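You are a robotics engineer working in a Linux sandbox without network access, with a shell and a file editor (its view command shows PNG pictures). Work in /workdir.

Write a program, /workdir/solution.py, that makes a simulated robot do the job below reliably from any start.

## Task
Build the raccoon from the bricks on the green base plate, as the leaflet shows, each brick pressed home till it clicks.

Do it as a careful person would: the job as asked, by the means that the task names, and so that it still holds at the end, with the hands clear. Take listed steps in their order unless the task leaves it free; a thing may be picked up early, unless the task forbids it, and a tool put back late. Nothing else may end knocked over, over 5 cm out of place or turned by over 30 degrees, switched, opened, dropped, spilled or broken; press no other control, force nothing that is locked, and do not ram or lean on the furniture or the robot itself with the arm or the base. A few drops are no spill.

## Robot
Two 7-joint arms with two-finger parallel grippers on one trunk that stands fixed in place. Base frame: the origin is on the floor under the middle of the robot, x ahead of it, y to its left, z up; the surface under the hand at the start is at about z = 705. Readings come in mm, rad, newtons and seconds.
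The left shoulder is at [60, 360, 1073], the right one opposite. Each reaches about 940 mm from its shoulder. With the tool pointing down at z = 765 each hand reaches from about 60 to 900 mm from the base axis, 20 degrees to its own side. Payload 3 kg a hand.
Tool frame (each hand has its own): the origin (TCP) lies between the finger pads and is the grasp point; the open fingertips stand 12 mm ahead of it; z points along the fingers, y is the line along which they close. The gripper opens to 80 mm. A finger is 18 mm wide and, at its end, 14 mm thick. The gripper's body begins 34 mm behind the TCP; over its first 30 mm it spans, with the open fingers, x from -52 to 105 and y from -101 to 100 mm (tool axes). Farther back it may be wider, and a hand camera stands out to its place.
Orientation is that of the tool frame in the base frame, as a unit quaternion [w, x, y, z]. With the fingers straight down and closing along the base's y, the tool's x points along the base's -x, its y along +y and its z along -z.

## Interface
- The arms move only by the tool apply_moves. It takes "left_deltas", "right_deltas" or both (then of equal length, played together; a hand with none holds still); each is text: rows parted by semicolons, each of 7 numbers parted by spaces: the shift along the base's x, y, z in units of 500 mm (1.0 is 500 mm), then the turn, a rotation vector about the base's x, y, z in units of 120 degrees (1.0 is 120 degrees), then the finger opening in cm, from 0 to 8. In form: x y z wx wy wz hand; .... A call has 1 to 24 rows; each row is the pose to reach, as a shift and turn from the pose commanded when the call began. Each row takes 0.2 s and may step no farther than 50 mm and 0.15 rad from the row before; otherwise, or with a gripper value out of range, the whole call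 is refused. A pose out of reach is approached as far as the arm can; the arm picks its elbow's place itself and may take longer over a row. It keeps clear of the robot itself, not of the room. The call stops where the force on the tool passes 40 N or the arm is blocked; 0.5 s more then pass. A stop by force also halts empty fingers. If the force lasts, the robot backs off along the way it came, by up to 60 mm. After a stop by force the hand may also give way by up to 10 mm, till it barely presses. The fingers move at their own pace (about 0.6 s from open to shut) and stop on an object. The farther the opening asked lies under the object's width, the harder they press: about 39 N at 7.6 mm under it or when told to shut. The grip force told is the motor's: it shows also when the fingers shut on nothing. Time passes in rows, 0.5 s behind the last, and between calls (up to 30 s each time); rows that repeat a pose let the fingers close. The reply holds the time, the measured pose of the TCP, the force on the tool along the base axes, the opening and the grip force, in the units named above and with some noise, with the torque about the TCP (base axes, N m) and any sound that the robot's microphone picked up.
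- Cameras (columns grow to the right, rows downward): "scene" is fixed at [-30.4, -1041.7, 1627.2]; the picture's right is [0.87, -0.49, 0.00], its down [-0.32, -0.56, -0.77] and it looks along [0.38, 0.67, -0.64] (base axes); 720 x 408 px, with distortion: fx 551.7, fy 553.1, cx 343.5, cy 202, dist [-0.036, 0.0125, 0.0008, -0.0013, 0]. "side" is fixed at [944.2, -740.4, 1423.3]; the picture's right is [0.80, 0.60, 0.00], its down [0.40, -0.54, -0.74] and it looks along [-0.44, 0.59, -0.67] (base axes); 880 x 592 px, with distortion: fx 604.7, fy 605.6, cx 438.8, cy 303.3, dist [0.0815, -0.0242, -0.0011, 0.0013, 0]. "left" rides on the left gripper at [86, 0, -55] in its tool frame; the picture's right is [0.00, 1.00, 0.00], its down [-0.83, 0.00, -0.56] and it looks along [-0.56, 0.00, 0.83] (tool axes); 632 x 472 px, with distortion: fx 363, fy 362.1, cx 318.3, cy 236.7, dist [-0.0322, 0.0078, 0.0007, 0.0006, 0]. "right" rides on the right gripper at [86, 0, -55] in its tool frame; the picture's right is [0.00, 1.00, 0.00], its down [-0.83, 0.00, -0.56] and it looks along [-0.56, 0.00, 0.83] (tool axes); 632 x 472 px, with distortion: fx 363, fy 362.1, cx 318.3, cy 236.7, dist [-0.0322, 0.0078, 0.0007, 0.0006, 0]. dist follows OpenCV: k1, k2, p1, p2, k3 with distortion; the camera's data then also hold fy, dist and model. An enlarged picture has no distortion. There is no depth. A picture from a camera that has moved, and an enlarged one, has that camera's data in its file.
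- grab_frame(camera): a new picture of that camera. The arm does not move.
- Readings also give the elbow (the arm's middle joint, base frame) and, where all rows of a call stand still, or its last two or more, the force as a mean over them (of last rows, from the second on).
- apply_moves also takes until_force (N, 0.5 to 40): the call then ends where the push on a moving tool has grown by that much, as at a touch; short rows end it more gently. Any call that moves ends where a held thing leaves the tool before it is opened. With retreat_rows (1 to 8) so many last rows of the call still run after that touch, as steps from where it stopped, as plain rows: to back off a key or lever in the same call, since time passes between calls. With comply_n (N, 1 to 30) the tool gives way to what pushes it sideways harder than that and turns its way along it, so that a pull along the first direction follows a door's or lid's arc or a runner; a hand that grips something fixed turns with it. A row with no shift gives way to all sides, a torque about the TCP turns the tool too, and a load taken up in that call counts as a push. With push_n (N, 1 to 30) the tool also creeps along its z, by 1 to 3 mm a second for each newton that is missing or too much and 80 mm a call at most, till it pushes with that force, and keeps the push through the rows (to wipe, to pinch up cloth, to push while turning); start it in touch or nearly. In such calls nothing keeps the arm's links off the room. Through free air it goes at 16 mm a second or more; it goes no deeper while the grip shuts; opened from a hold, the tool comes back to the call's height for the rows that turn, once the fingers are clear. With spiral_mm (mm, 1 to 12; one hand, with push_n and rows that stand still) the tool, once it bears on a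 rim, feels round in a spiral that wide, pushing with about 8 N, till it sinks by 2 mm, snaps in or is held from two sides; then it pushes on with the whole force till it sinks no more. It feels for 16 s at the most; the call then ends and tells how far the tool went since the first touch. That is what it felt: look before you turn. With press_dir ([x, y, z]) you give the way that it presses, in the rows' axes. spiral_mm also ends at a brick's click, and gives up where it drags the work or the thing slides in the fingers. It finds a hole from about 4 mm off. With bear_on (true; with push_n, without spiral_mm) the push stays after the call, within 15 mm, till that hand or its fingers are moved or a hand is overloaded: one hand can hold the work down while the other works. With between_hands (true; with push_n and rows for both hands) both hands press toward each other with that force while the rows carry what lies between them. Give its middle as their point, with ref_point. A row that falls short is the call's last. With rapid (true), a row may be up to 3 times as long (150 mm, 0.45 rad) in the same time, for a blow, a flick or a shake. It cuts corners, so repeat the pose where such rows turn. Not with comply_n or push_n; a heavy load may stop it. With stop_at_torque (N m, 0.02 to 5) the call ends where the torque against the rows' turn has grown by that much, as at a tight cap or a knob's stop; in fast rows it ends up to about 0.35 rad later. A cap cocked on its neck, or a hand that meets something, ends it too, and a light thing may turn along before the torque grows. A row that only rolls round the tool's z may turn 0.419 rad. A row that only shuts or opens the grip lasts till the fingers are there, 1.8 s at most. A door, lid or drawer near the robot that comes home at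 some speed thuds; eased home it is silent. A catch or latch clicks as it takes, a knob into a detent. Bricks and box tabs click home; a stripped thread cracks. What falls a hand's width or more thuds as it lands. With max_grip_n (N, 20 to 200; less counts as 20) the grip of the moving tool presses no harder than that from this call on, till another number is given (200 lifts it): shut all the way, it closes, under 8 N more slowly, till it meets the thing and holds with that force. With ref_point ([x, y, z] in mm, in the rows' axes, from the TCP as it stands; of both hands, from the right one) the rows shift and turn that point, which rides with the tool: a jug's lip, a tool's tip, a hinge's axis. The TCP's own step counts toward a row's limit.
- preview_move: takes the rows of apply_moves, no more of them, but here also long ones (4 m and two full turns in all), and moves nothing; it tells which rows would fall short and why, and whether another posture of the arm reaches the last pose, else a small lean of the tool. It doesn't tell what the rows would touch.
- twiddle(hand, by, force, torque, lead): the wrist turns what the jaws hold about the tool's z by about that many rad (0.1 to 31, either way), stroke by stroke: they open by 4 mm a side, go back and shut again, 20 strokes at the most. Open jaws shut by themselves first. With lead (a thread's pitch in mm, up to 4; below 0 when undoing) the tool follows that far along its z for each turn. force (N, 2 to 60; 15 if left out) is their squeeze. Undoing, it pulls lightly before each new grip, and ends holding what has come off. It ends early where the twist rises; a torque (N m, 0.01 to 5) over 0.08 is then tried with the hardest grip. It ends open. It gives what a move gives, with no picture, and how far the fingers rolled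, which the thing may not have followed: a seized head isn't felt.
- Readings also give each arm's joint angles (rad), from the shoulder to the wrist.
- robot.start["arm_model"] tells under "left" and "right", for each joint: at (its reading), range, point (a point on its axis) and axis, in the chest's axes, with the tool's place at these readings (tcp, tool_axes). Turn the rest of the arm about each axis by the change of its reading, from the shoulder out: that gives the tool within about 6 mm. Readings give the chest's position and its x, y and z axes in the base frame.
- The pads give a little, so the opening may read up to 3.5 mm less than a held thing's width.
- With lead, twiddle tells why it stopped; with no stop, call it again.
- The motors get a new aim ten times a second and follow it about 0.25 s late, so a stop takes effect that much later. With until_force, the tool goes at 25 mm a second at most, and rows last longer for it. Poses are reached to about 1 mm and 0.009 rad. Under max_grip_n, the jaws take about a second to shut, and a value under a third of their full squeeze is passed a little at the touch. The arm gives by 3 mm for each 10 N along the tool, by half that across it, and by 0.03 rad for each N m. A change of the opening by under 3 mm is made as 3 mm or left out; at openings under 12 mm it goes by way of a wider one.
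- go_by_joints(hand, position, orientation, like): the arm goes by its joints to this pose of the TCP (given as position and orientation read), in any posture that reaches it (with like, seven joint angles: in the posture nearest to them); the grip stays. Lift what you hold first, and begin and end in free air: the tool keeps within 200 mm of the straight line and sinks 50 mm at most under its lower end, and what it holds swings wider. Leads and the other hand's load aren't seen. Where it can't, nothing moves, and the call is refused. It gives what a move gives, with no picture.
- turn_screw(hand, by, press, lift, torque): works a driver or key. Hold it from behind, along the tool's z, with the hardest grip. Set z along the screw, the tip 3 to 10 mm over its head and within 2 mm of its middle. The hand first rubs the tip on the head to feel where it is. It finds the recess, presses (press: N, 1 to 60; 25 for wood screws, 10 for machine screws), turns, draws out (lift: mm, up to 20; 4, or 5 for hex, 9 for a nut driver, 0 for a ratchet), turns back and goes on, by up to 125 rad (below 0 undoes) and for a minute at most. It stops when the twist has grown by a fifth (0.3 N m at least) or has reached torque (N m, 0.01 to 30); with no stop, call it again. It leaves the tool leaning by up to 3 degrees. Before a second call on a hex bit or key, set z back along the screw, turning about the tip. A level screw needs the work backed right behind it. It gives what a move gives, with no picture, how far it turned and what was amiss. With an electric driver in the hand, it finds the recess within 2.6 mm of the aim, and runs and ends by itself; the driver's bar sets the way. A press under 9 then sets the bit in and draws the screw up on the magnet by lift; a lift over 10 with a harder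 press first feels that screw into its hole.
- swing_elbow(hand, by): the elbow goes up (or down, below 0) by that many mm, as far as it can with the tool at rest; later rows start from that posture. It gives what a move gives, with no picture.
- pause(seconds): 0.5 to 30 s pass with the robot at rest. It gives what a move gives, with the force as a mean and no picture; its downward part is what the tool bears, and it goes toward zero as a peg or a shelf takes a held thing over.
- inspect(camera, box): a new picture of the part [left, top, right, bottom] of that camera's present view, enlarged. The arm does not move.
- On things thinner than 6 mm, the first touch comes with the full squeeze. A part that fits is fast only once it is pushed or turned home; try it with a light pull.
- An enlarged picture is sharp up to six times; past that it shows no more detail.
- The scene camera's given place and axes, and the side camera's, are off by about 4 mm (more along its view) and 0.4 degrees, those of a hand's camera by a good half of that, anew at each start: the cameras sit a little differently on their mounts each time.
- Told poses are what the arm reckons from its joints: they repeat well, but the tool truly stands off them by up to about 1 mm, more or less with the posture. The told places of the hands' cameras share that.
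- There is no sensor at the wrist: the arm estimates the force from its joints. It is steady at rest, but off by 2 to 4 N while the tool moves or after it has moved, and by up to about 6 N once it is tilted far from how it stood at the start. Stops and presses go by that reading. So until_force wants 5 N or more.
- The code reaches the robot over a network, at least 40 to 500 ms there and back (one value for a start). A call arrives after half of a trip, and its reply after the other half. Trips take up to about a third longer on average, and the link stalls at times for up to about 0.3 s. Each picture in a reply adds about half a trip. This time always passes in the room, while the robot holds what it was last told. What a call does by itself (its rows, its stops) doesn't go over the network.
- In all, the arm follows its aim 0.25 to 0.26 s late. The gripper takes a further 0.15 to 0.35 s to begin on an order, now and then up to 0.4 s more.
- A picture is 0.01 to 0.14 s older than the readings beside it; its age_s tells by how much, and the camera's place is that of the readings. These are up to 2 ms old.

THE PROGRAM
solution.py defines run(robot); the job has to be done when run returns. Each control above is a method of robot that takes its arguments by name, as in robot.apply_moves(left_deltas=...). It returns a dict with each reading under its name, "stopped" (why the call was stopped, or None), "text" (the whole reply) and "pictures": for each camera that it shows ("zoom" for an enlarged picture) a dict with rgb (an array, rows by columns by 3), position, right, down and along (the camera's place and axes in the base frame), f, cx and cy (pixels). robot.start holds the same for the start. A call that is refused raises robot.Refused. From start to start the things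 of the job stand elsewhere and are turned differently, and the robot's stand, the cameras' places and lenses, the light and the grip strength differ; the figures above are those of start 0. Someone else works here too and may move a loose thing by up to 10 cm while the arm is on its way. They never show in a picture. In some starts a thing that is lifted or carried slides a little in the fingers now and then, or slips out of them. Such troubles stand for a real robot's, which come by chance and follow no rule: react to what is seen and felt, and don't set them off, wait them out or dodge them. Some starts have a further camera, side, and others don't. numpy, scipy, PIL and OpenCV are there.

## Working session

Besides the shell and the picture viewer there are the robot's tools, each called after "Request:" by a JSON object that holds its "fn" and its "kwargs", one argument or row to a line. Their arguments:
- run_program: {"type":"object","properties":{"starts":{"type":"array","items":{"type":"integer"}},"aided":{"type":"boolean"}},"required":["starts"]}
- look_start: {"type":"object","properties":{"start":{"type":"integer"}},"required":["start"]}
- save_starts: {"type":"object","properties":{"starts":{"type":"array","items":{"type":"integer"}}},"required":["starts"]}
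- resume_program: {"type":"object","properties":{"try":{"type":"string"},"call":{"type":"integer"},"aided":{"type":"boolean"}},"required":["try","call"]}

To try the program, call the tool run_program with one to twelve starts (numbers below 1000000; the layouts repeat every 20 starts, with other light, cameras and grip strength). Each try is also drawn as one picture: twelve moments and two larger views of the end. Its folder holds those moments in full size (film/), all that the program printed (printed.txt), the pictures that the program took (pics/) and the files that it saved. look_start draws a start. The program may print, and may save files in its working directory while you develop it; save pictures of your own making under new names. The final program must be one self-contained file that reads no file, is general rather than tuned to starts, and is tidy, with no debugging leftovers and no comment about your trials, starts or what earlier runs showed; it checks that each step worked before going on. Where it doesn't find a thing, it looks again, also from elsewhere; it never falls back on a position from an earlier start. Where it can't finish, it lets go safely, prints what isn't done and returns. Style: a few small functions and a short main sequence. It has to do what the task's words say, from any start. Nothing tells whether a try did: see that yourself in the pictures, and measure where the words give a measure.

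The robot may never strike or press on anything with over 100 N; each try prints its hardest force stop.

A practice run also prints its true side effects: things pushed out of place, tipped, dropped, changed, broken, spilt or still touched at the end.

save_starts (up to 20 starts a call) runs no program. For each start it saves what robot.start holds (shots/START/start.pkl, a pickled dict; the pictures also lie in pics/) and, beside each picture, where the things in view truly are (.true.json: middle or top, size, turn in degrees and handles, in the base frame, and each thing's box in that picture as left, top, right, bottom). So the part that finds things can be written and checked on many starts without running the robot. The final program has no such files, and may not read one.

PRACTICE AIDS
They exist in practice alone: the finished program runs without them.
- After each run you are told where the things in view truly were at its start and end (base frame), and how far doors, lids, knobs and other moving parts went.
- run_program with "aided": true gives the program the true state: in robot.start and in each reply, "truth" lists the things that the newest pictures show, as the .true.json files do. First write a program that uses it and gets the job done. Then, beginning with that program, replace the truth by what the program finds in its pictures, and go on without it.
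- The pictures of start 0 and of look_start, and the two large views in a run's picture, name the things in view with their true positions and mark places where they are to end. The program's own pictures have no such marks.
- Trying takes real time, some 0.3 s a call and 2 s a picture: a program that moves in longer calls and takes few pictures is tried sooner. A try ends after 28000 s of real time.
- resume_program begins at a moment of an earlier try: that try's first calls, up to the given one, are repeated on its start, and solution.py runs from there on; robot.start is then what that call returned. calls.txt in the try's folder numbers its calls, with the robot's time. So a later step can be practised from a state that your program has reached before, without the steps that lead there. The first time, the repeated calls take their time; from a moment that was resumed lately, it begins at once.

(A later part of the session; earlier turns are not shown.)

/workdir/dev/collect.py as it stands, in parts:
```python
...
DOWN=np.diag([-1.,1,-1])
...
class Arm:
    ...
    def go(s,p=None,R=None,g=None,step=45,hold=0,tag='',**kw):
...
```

Request:
{"fn": "run_program", "kwargs": {
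  "starts": [3,8,13,11],
  "aided": true
}}

```text
start 3: the program ran to its end; ended at 42 s after 26 calls; force stops 0; side effects: none; picture: runs/006_start3/film.png
truly, at the start (base frame, mm): light green base plate middle [488.0, 44.0, 710.0], turned 2.0 degrees; black two-by-three brick middle [541.0, 311.0, 723.0], turned 95.0 degrees; black two-by-three brick middle [449.0, -319.0, 723.0], turned 83.0 degrees; black two-by-two brick middle [587.0, -265.0, 723.0], turned 33.0 degrees; grey two-by-six brick middle [528.0, -277.0, 723.0], turned 84.0 degrees; white two-by-two brick middle [618.0, 251.0, 723.0], turned 89.0 degrees; white two-by-two brick middle [605.0, 424.0, 723.0], turned 90.0 degrees; grey two-by-two sloped brick middle [611.0, -333.0, 723.0], turned 28.0 degrees; grey two-by-two sloped brick middle [522.0, -449.0, 723.0], turned -108.0 degrees; black two-by-two sloped brick middle [471.0, 280.0, 723.0], turned 95.0 degrees; white two-by-four brick middle [534.0, 403.0, 723.0], turned -85.0 degrees; black two-by-six brick middle [466.0, 389.0, 723.0], turned -87.0 degrees; grey two-by-four brick middle [608.0, 338.0, 723.0], turned 94.0 degrees; black two-by-two sloped brick middle [559.0, -404.0, 723.0], turned 85.0 degrees; black two-by-two sloped brick middle [439.0, -249.0, 723.0], turned -165.0 degrees; wooden play tray middle [547.0, 324.0, 712.0], turned -87.0 degrees
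truly, at the end (base frame, mm): light green base plate middle [488.0, 44.0, 710.0], turned 2.0 degrees; black two-by-three brick middle [541.0, 311.0, 723.0], turned 95.0 degrees; black two-by-three brick middle [449.0, -319.0, 723.0], turned 83.0 degrees; black two-by-two brick middle [587.0, -265.0, 723.0], turned 33.0 degrees; grey two-by-six brick middle [528.0, -277.0, 723.0], turned 84.0 degrees; white two-by-two brick middle [618.0, 251.0, 723.0], turned 89.0 degrees; white two-by-two brick middle [605.0, 424.0, 723.0], turned 90.0 degrees; grey two-by-two sloped brick middle [611.0, -333.0, 723.0], turned 28.0 degrees; grey two-by-two sloped brick middle [522.0, -449.0, 723.0], turned -108.0 degrees; black two-by-two sloped brick middle [471.0, 280.0, 723.0], turned 95.0 degrees; white two-by-four brick middle [534.0, 403.0, 723.0], turned -85.0 degrees; black two-by-six brick middle [466.0, 389.0, 723.0], turned -87.0 degrees; grey two-by-four brick middle [608.0, 338.0, 723.0], turned 94.0 degrees; black two-by-two sloped brick middle [559.0, -404.0, 723.0], turned 85.0 degrees; black two-by-two sloped brick middle [439.0, -249.0, 723.0], turned -165.0 degrees; left birch drawer middle [531.0, -6.0, 591.0], slid to 0.0 (shut 0.0, open 304.0)
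truly, parts that move: left birch drawer slides from 0 (shut) to 304 (open) mm: 0 at the start, 0 to 0 on the way, 0 at the end
['stopped', 'text', 'taken', 'truth', 'pictures']

start 8: the program ran to its end; ended at 40 s after 26 calls; force stops 0; side effects: none; picture: runs/006_start8/film.png
truly, at the start (base frame, mm): light green base plate middle [319.0, -172.0, 710.0], turned -59.0 degrees; black two-by-three brick middle [352.0, 130.0, 723.0], turned 90.0 degrees; black two-by-three brick middle [292.0, -520.0, 723.0], turned -11.0 degrees; black two-by-two brick middle [466.0, -559.0, 723.0], turned 80.0 degrees; grey two-by-six brick middle [377.0, -392.0, 723.0], turned 91.0 degrees; white two-by-two brick middle [425.0, 64.0, 723.0], turned 85.0 degrees; white two-by-two brick middle [425.0, 238.0, 723.0], turned 85.0 degrees; grey two-by-two sloped brick middle [365.0, -561.0, 723.0], turned -55.0 degrees; grey two-by-two sloped brick middle [444.0, -481.0, 723.0], turned -61.0 degrees; black two-by-two sloped brick middle [280.0, 104.0, 723.0], turned 90.0 degrees; white two-by-four brick middle [353.0, 223.0, 723.0], turned -90.0 degrees; black two-by-six brick middle [284.0, 214.0, 723.0], turned -92.0 degrees; grey two-by-four brick middle [421.0, 152.0, 723.0], turned 90.0 degrees; black two-by-two sloped brick middle [348.0, -641.0, 717.0], turned 104.0 degrees; black two-by-two sloped brick middle [299.0, -467.0, 723.0], turned 76.0 degrees; leaflet middle [692.0, -27.0, 838.0], turned -77.0 degrees
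truly, at the end (base frame, mm): light green base plate middle [319.0, -172.0, 710.0], turned -59.0 degrees; black two-by-three brick middle [352.0, 130.0, 723.0], turned 90.0 degrees; black two-by-three brick middle [292.0, -520.0, 723.0], turned -11.0 degrees; black two-by-two brick middle [466.0, -559.0, 723.0], turned 80.0 degrees; grey two-by-six brick middle [377.0, -392.0, 723.0], turned 91.0 degrees; white two-by-two brick middle [425.0, 64.0, 723.0], turned 85.0 degrees; white two-by-two brick middle [425.0, 238.0, 723.0], turned 85.0 degrees; grey two-by-two sloped brick middle [365.0, -561.0, 723.0], turned -55.0 degrees; grey two-by-two sloped brick middle [444.0, -481.0, 723.0], turned -61.0 degrees; black two-by-two sloped brick middle [280.0, 104.0, 723.0], turned 90.0 degrees; white two-by-four brick middle [353.0, 223.0, 723.0], turned -90.0 degrees; black two-by-six brick middle [284.0, 214.0, 723.0], turned -92.0 degrees; grey two-by-four brick middle [421.0, 152.0, 723.0], turned 90.0 degrees; black two-by-two sloped brick middle [348.0, -641.0, 717.0], turned 104.0 degrees; black two-by-two sloped brick middle [299.0, -467.0, 723.0], turned 76.0 degrees; left birch drawer middle [381.0, -156.0, 591.0], slid to 0.0 (shut 0.0, open 304.0)
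truly, parts that move: left birch drawer slides from 0 (shut) to 304 (open) mm: 0 at the start, 0 to 0 on the way, 0 at the end
['stopped', 'text', 'taken', 'truth', 'pictures']

start 13: the program ran to its end; ended at 37 s after 26 calls; force stops 0; side effects: none; picture: runs/006_start13/film.png
truly, at the start (base frame, mm): light green base plate middle [310.0, -35.0, 710.0], turned -121.0 degrees; black two-by-three brick middle [391.0, 240.0, 723.0], turned 95.0 degrees; black two-by-three brick middle [376.0, -327.0, 723.0], turned -122.0 degrees; black two-by-two brick middle [283.0, -364.0, 723.0], turned 86.0 degrees; grey two-by-six brick middle [427.0, -206.0, 723.0], turned -148.0 degrees; white two-by-two brick middle [468.0, 181.0, 723.0], turned 90.0 degrees; white two-by-two brick middle [454.0, 354.0, 723.0], turned 90.0 degrees; grey two-by-two sloped brick middle [432.0, -485.0, 717.0], turned -130.0 degrees; grey two-by-two sloped brick middle [455.0, -314.0, 723.0], turned 101.0 degrees; black two-by-two sloped brick middle [321.0, 208.0, 723.0], turned 95.0 degrees; white two-by-four brick middle [384.0, 333.0, 723.0], turned -85.0 degrees; black two-by-six brick middle [316.0, 318.0, 723.0], turned -87.0 degrees; grey two-by-four brick middle [458.0, 268.0, 723.0], turned 95.0 degrees; black two-by-two sloped brick middle [473.0, -379.0, 723.0], turned -148.0 degrees; black two-by-two sloped brick middle [314.0, -248.0, 723.0], turned 11.0 degrees; blue stacking ring middle [585.0, -220.0, 714.0], turned -90.0 degrees
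truly, at the end (base frame, mm): light green base plate middle [310.0, -35.0, 710.0], turned -121.0 degrees; black two-by-three brick middle [391.0, 240.0, 723.0], turned 95.0 degrees; black two-by-three brick middle [376.0, -327.0, 723.0], turned -122.0 degrees; black two-by-two brick middle [283.0, -364.0, 723.0], turned 86.0 degrees; grey two-by-six brick middle [427.0, -206.0, 723.0], turned -148.0 degrees; white two-by-two brick middle [468.0, 181.0, 723.0], turned 90.0 degrees; white two-by-two brick middle [454.0, 354.0, 723.0], turned 90.0 degrees; grey two-by-two sloped brick middle [432.0, -485.0, 717.0], turned -130.0 degrees; grey two-by-two sloped brick middle [455.0, -314.0, 723.0], turned 101.0 degrees; black two-by-two sloped brick middle [321.0, 208.0, 723.0], turned 95.0 degrees; white two-by-four brick middle [384.0, 333.0, 723.0], turned -85.0 degrees; black two-by-six brick middle [316.0, 318.0, 723.0], turned -87.0 degrees; grey two-by-four brick middle [458.0, 268.0, 723.0], turned 95.0 degrees; black two-by-two sloped brick middle [473.0, -379.0, 723.0], turned -148.0 degrees; black two-by-two sloped brick middle [314.0, -248.0, 723.0], turned 11.0 degrees; left birch drawer middle [381.0, -6.0, 591.0], slid to 0.0 (shut 0.0, open 304.0)
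truly, parts that move: left birch drawer slides from 0 (shut) to 304 (open) mm: 0 at the start, 0 to 0 on the way, 0 at the end
right  p [ 318.1 -369.7  849.9] err [35.1 -5.7 49.9] [ -0.16   0.17 -21.73] F [ 0.1 -0.3 -0.9] T [0.08, 0.16, -0.12] op 49.9 0.0 {'time': 19.2}
['stopped', 'text', 'taken', 'truth', 'pictures']

start 11: the program ran to its end; ended at 46 s after 26 calls; force stops 0; side effects: none; picture: runs/006_start11/film.png
truly, at the start (base frame, mm): light green base plate middle [416.0, -97.0, 710.0], turned -16.0 degrees; black two-by-three brick middle [455.0, 153.0, 723.0], turned 90.0 degrees; black two-by-three brick middle [403.0, -543.0, 723.0], turned 70.0 degrees; black two-by-two brick middle [550.0, -382.0, 723.0], turned 86.0 degrees; grey two-by-six brick middle [483.0, -385.0, 723.0], turned 90.0 degrees; white two-by-two brick middle [526.0, 86.0, 723.0], turned 84.0 degrees; white two-by-two brick middle [529.0, 260.0, 723.0], turned 85.0 degrees; grey two-by-two sloped brick middle [467.0, -560.0, 723.0], turned -93.0 degrees; grey two-by-two sloped brick middle [548.0, -532.0, 723.0], turned -148.0 degrees; black two-by-two sloped brick middle [382.0, 128.0, 723.0], turned 90.0 degrees; white two-by-four brick middle [456.0, 246.0, 723.0], turned -90.0 degrees; black two-by-six brick middle [388.0, 238.0, 723.0], turned -92.0 degrees; grey two-by-four brick middle [524.0, 174.0, 723.0], turned 89.0 degrees; black two-by-two sloped brick middle [581.0, -427.0, 723.0], turned 179.0 degrees; black two-by-two sloped brick middle [425.0, -370.0, 723.0], turned 84.0 degrees; wooden play tray middle [490.0, -434.0, 712.0], turned -91.0 degrees
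truly, at the end (base frame, mm): light green base plate middle [416.0, -97.0, 710.0], turned -16.0 degrees; black two-by-three brick middle [455.0, 153.0, 723.0], turned 90.0 degrees; black two-by-three brick middle [403.0, -543.0, 723.0], turned 70.0 degrees; black two-by-two brick middle [550.0, -382.0, 723.0], turned 86.0 degrees; grey two-by-six brick middle [483.0, -385.0, 723.0], turned 90.0 degrees; white two-by-two brick middle [526.0, 86.0, 723.0], turned 84.0 degrees; white two-by-two brick middle [529.0, 260.0, 723.0], turned 85.0 degrees; grey two-by-two sloped brick middle [467.0, -560.0, 723.0], turned -93.0 degrees; grey two-by-two sloped brick middle [548.0, -532.0, 723.0], turned -148.0 degrees; black two-by-two sloped brick middle [382.0, 128.0, 723.0], turned 90.0 degrees; white two-by-four brick middle [456.0, 246.0, 723.0], turned -90.0 degrees; black two-by-six brick middle [388.0, 238.0, 723.0], turned -92.0 degrees; grey two-by-four brick middle [524.0, 174.0, 723.0], turned 89.0 degrees; black two-by-two sloped brick middle [581.0, -427.0, 723.0], turned 179.0 degrees; black two-by-two sloped brick middle [425.0, -370.0, 723.0], turned 84.0 degrees; left birch drawer middle [481.0, -156.0, 591.0], slid to 0.0 (shut 0.0, open 304.0)
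truly, parts that move: left birch drawer slides from 0 (shut) to 304 (open) mm: 0 at the start, 0 to 0 on the way, 0 at the end
['stopped', 'text', 'taken', 'truth', 'pictures']
```

```bash
cd /workdir; ls runs; ls runs/006*; df -h . | tail -1
```

```text
002_start0
003_start0
004_start0
005_start0
006_start11
006_start13
006_start3
006_start8
runs/006_start11:
calls.txt
film
film.png
log.pkl
pics
printed.txt
solution.py

runs/006_start13:
calls.txt
film
film.png
log.pkl
pics
printed.txt
solution.py

runs/006_start3:
calls.txt
film
film.png
log.pkl
pics
printed.txt
solution.py

runs/006_start8:
calls.txt
film
film.png
log.pkl
pics
printed.txt
solution.py
/dev/vda        252G  1.6G   80G   2% /
```

```bash
cd /workdir
cp solution.py dev/collect.py
python3 - <<'E'
import pickle,cv2,numpy as np
ims=[]
for s in (3,8,13):
    L=pickle.load(open(f'runs/006_start{s}/log.pkl','rb'))
    ims.append(np.hstack([l['pic']['rgb'][...,::-1] for l in L[:2]]))
cv2.imwrite('dev/a.jpg',np.vstack(ims))
E
cat dev/motion0.py > solution.py; cat >> solution.py <<'E'
def run(robot):
    a=Arm(robot,'right')
    a.go([450,-360,850],DOWN)
    def pv(p,yaw):
        d=(np.array(p)-a.p)/500
        o=robot.preview_move(right_deltas='0 0 0 0 0 %f 5; %f %f %f 0 0 %f 5'%(yaw/120,*d,yaw/120)); return o
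    for p,y in (([283,-364,730],86),([283,-364,730],0),([283,-364,730],176),([450,-364,730],-130),([450,-364,730],230),([450,-364,730],20),([900,-364,730],20)):
        o=pv(p,y); print(p,y,{k:v for k,v in o.items() if k!='truth'})
    for y in (-360,-480,-200):
      for yaw in (-90,-45,0,45,90,135,180):
        print(y,yaw,[(x,len(pv([x,y,730],yaw)['text'])) for x in (250,270,290,310,330,350)])
E
```

```text
(no output)
```

Request:
{"fn": "run_program", "kwargs": {
  "starts": [13]
}}

```text
start 13: the program ran to its end; ended at 22 s after 134 calls; force stops 0; side effects: none; picture: runs/007_start13/film.png
truly, at the start (base frame, mm): light green base plate middle [310.0, -35.0, 710.0], turned -121.0 degrees; black two-by-three brick middle [391.0, 240.0, 723.0], turned 95.0 degrees; black two-by-three brick middle [376.0, -327.0, 723.0], turned -122.0 degrees; black two-by-two brick middle [283.0, -364.0, 723.0], turned 86.0 degrees; grey two-by-six brick middle [427.0, -206.0, 723.0], turned -148.0 degrees; white two-by-two brick middle [468.0, 181.0, 723.0], turned 90.0 degrees; white two-by-two brick middle [454.0, 354.0, 723.0], turned 90.0 degrees; grey two-by-two sloped brick middle [432.0, -485.0, 717.0], turned -130.0 degrees; grey two-by-two sloped brick middle [455.0, -314.0, 723.0], turned 101.0 degrees; black two-by-two sloped brick middle [321.0, 208.0, 723.0], turned 95.0 degrees; white two-by-four brick middle [384.0, 333.0, 723.0], turned -85.0 degrees; black two-by-six brick middle [316.0, 318.0, 723.0], turned -87.0 degrees; grey two-by-four brick middle [458.0, 268.0, 723.0], turned 95.0 degrees; black two-by-two sloped brick middle [473.0, -379.0, 723.0], turned -148.0 degrees; black two-by-two sloped brick middle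 [314.0, -248.0, 723.0], turned 11.0 degrees; blue stacking ring middle [585.0, -220.0, 714.0], turned -90.0 degrees
truly, at the end (base frame, mm): light green base plate middle [310.0, -35.0, 710.0], turned -121.0 degrees; black two-by-three brick middle [391.0, 240.0, 723.0], turned 95.0 degrees; black two-by-three brick middle [376.0, -327.0, 723.0], turned -122.0 degrees; black two-by-two brick middle [283.0, -364.0, 723.0], turned 86.0 degrees; grey two-by-six brick middle [427.0, -206.0, 723.0], turned -148.0 degrees; white two-by-two brick middle [468.0, 181.0, 723.0], turned 90.0 degrees; white two-by-two brick middle [454.0, 354.0, 723.0], turned 90.0 degrees; grey two-by-two sloped brick middle [432.0, -485.0, 717.0], turned -130.0 degrees; grey two-by-two sloped brick middle [455.0, -314.0, 723.0], turned 101.0 degrees; black two-by-two sloped brick middle [321.0, 208.0, 723.0], turned 95.0 degrees; white two-by-four brick middle [384.0, 333.0, 723.0], turned -85.0 degrees; black two-by-six brick middle [316.0, 318.0, 723.0], turned -87.0 degrees; grey two-by-four brick middle [458.0, 268.0, 723.0], turned 95.0 degrees; black two-by-two sloped brick middle [473.0, -379.0, 723.0], turned -148.0 degrees; black two-by-two sloped brick middle [314.0, -248.0, 723.0], turned 11.0 degrees; wooden play tray middle [385.0, -300.0, 712.0], turned -90.0 degrees
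 None, 'text': 'every row is in reach', 'every row is in reach': '', 'pictures': {}}
[283, -364, 730] 176 {'stopped': None, 'text': 'every row is in reach', 'every row is in reach': '', 'pictures': {}}
[450, -364, 730] -130 {'stopped': None, 'text': 'every row is in reach', 'every row is in reach': '', 'pictures': {}}
[450, -364, 730] 230 {'stopped': None, 'text': 'every row is in reach', 'every row is in reach': '', 'pictures': {}}
[450, -364, 730] 20 {'stopped': None, 'text': 'every row is in reach', 'every row is in reach': '', 'pictures': {}}
[900, -364, 730] 20 {'stopped': None, 'text': 'right hand would fall short: row 2 (row 2: the arm is stretched; short by 46.0 mm and 0.0 rad; no clear posture reaches the last pose from here)', 'right hand would fall short': 'row 2 (row 2: the arm is stretched; short by 46.0 mm and 0.0 rad; no clear posture reaches the last pose from here)', 'pictures': {}}
-360 -90 [(250, 243), (270, 21), (290, 21), (310, 21), (330, 21), (350, 21)]
-360 -45 [(250, 21), (270, 21), (290, 21), (310, 21), (330, 21), (350, 21)]
-360 0 [(250, 243), (270, 21), (290, 21), (310, 21), (330, 21), (350, 21)]
-360 45 [(250, 21), (270, 21), (290, 21), (310, 21), (330, 21), (350, 21)]
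-360 90 [(250, 246), (270, 21), (290, 21), (310, 21), (330, 21), (350, 21)]
-360 135 [(250, 21), (270, 21), (290, 21), (310, 21), (330, 21), (350, 21)]
-360 180 [(250, 21), (270, 21), (290, 21), (310, 21), (330, 21), (350, 21)]
-480 -90 [(250, 21), (270, 21), (290, 21), (310, 21), (330, 21), (350, 21)]
-480 -45 [(250, 21), (270, 21), (290, 21), (310, 21), (330, 21), (350, 21)]
-480 0 [(250, 21), (270, 21), (290, 21), (310, 21), (330, 21), (350, 21)]
-480 45 [(250, 21), (270, 21), (290, 21), (310, 21), (330, 21), (350, 21)]
-480 90 [(250, 21), (270, 21), (290, 21), (310, 21), (330, 21), (350, 21)]
-480 135 [(250, 21), (270, 21), (290, 21), (310, 21), (330, 21), (350, 21)]
-480 180 [(250, 21), (270, 21), (290, 21), (310, 21), (330, 21), (350, 21)]
-200 -90 [(250, 21), (270, 21), (290, 21), (310, 21), (330, 21), (350, 21)]
-200 -45 [(250, 21), (270, 21), (290, 21), (310, 21), (330, 21), (350, 21)]
-200 0 [(250, 21), (270, 21), (290, 21), (310, 21), (330, 21), (350, 21)]
-200 45 [(250, 21), (270, 21), (290, 21), (310, 21), (330, 21), (350, 21)]
-200 90 [(250, 21), (270, 21), (290, 21), (310, 21), (330, 21), (350, 21)]
-200 135 [(250, 21), (270, 21), (290, 21), (310, 21), (330, 21), (350, 21)]
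-200 180 [(250, 21), (270, 21), (290, 21), (310, 21), (330, 21), (350, 21)]
```

```bash
cd /workdir; d=$(ls -d runs/* | tail -1); head -8 $d/printed.txt | cut -c1-900
```

```text
right  p [ 449.2 -360.3  849.6] err [-0.8 -0.3 -0.4] [0.23 0.   0.  ] F [ 0.1  1.  -0.8] T [-0.11, 0.06, 0.06] op 80.0 0.1 {'time': 2.2}
[283, -364, 730] 86 {'stopped': None, 'text': 'every row is in reach', 'every row is in reach': '', 'pictures': {}}
[283, -364, 730] 0 {'stopped': None, 'text': 'every row is in reach', 'every row is in reach': '', 'pictures': {}}
[283, -364, 730] 176 {'stopped': None, 'text': 'every row is in reach', 'every row is in reach': '', 'pictures': {}}
[450, -364, 730] -130 {'stopped': None, 'text': 'every row is in reach', 'every row is in reach': '', 'pictures': {}}
[450, -364, 730] 230 {'stopped': None, 'text': 'every row is in reach', 'every row is in reach': '', 'pictures': {}}
[450, -364, 730] 20 {'stopped': None, 'text': 'every row is in reach', 'every row is in reach': '', 'pictures': {}}
[900, -364, 730] 20 {'stopped': None, 'text': 'right hand would fall short: row 2 (row 2: the arm is stretched; short by 46.0 mm and 0.0 rad; no clear posture reaches the last pose from here)', 'right hand would fall short': 'row 2 (row 2: the arm is stretched; short by 46.0 mm and 0.0 rad; no clear posture reaches the last pose from here)', 'pictures': {}}
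```

View /workdir/dev/a.jpg

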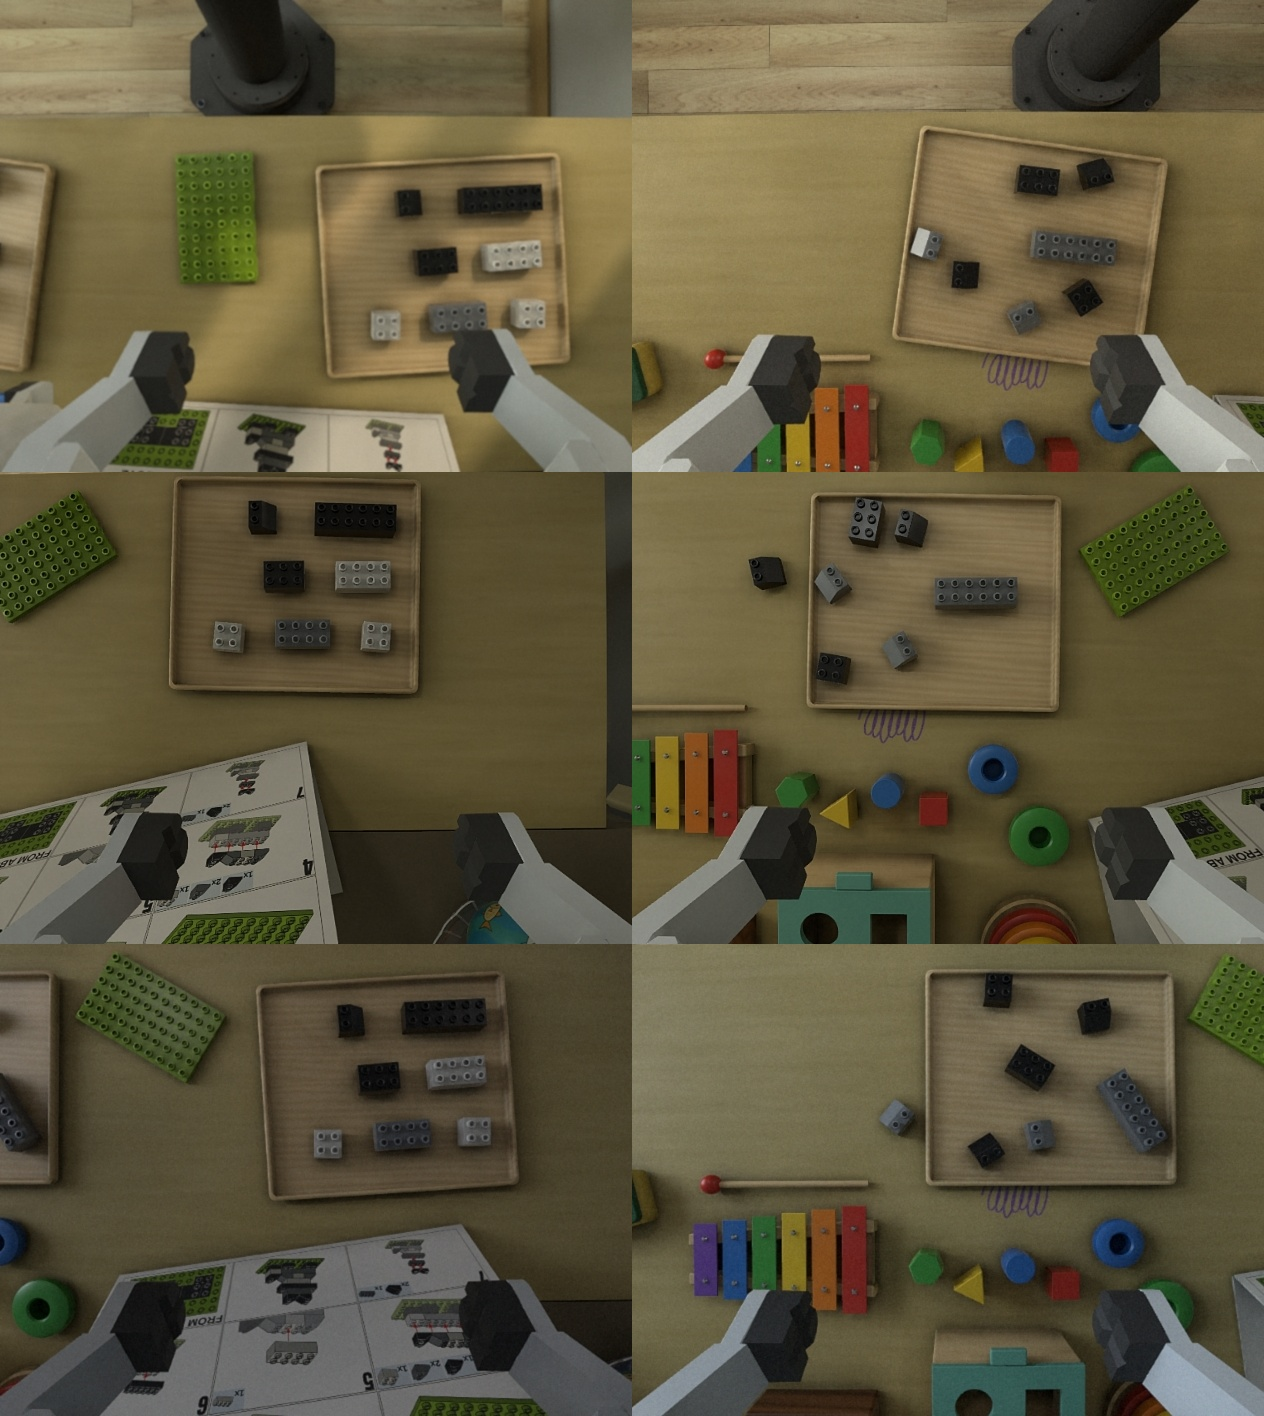

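```bash
cd /workdir
python3 - <<'E'
import pickle,cv2,numpy as np
ims=[]
for s,k in ((3,(2,3,4)),(8,(2,4,5)),(11,(3,4,6)),(13,(2,7,10))):
    L=pickle.load(open(f'runs/006_start{s}/log.pkl','rb'))
    ims.append(np.hstack([L[i]['pic']['rgb'][40:400,70:560,::-1] for i in k]))
cv2.imwrite('dev/a.jpg',(255*(np.vstack(ims)/255)**.7).astype('uint8'))
E
```

```text
(no output)
```

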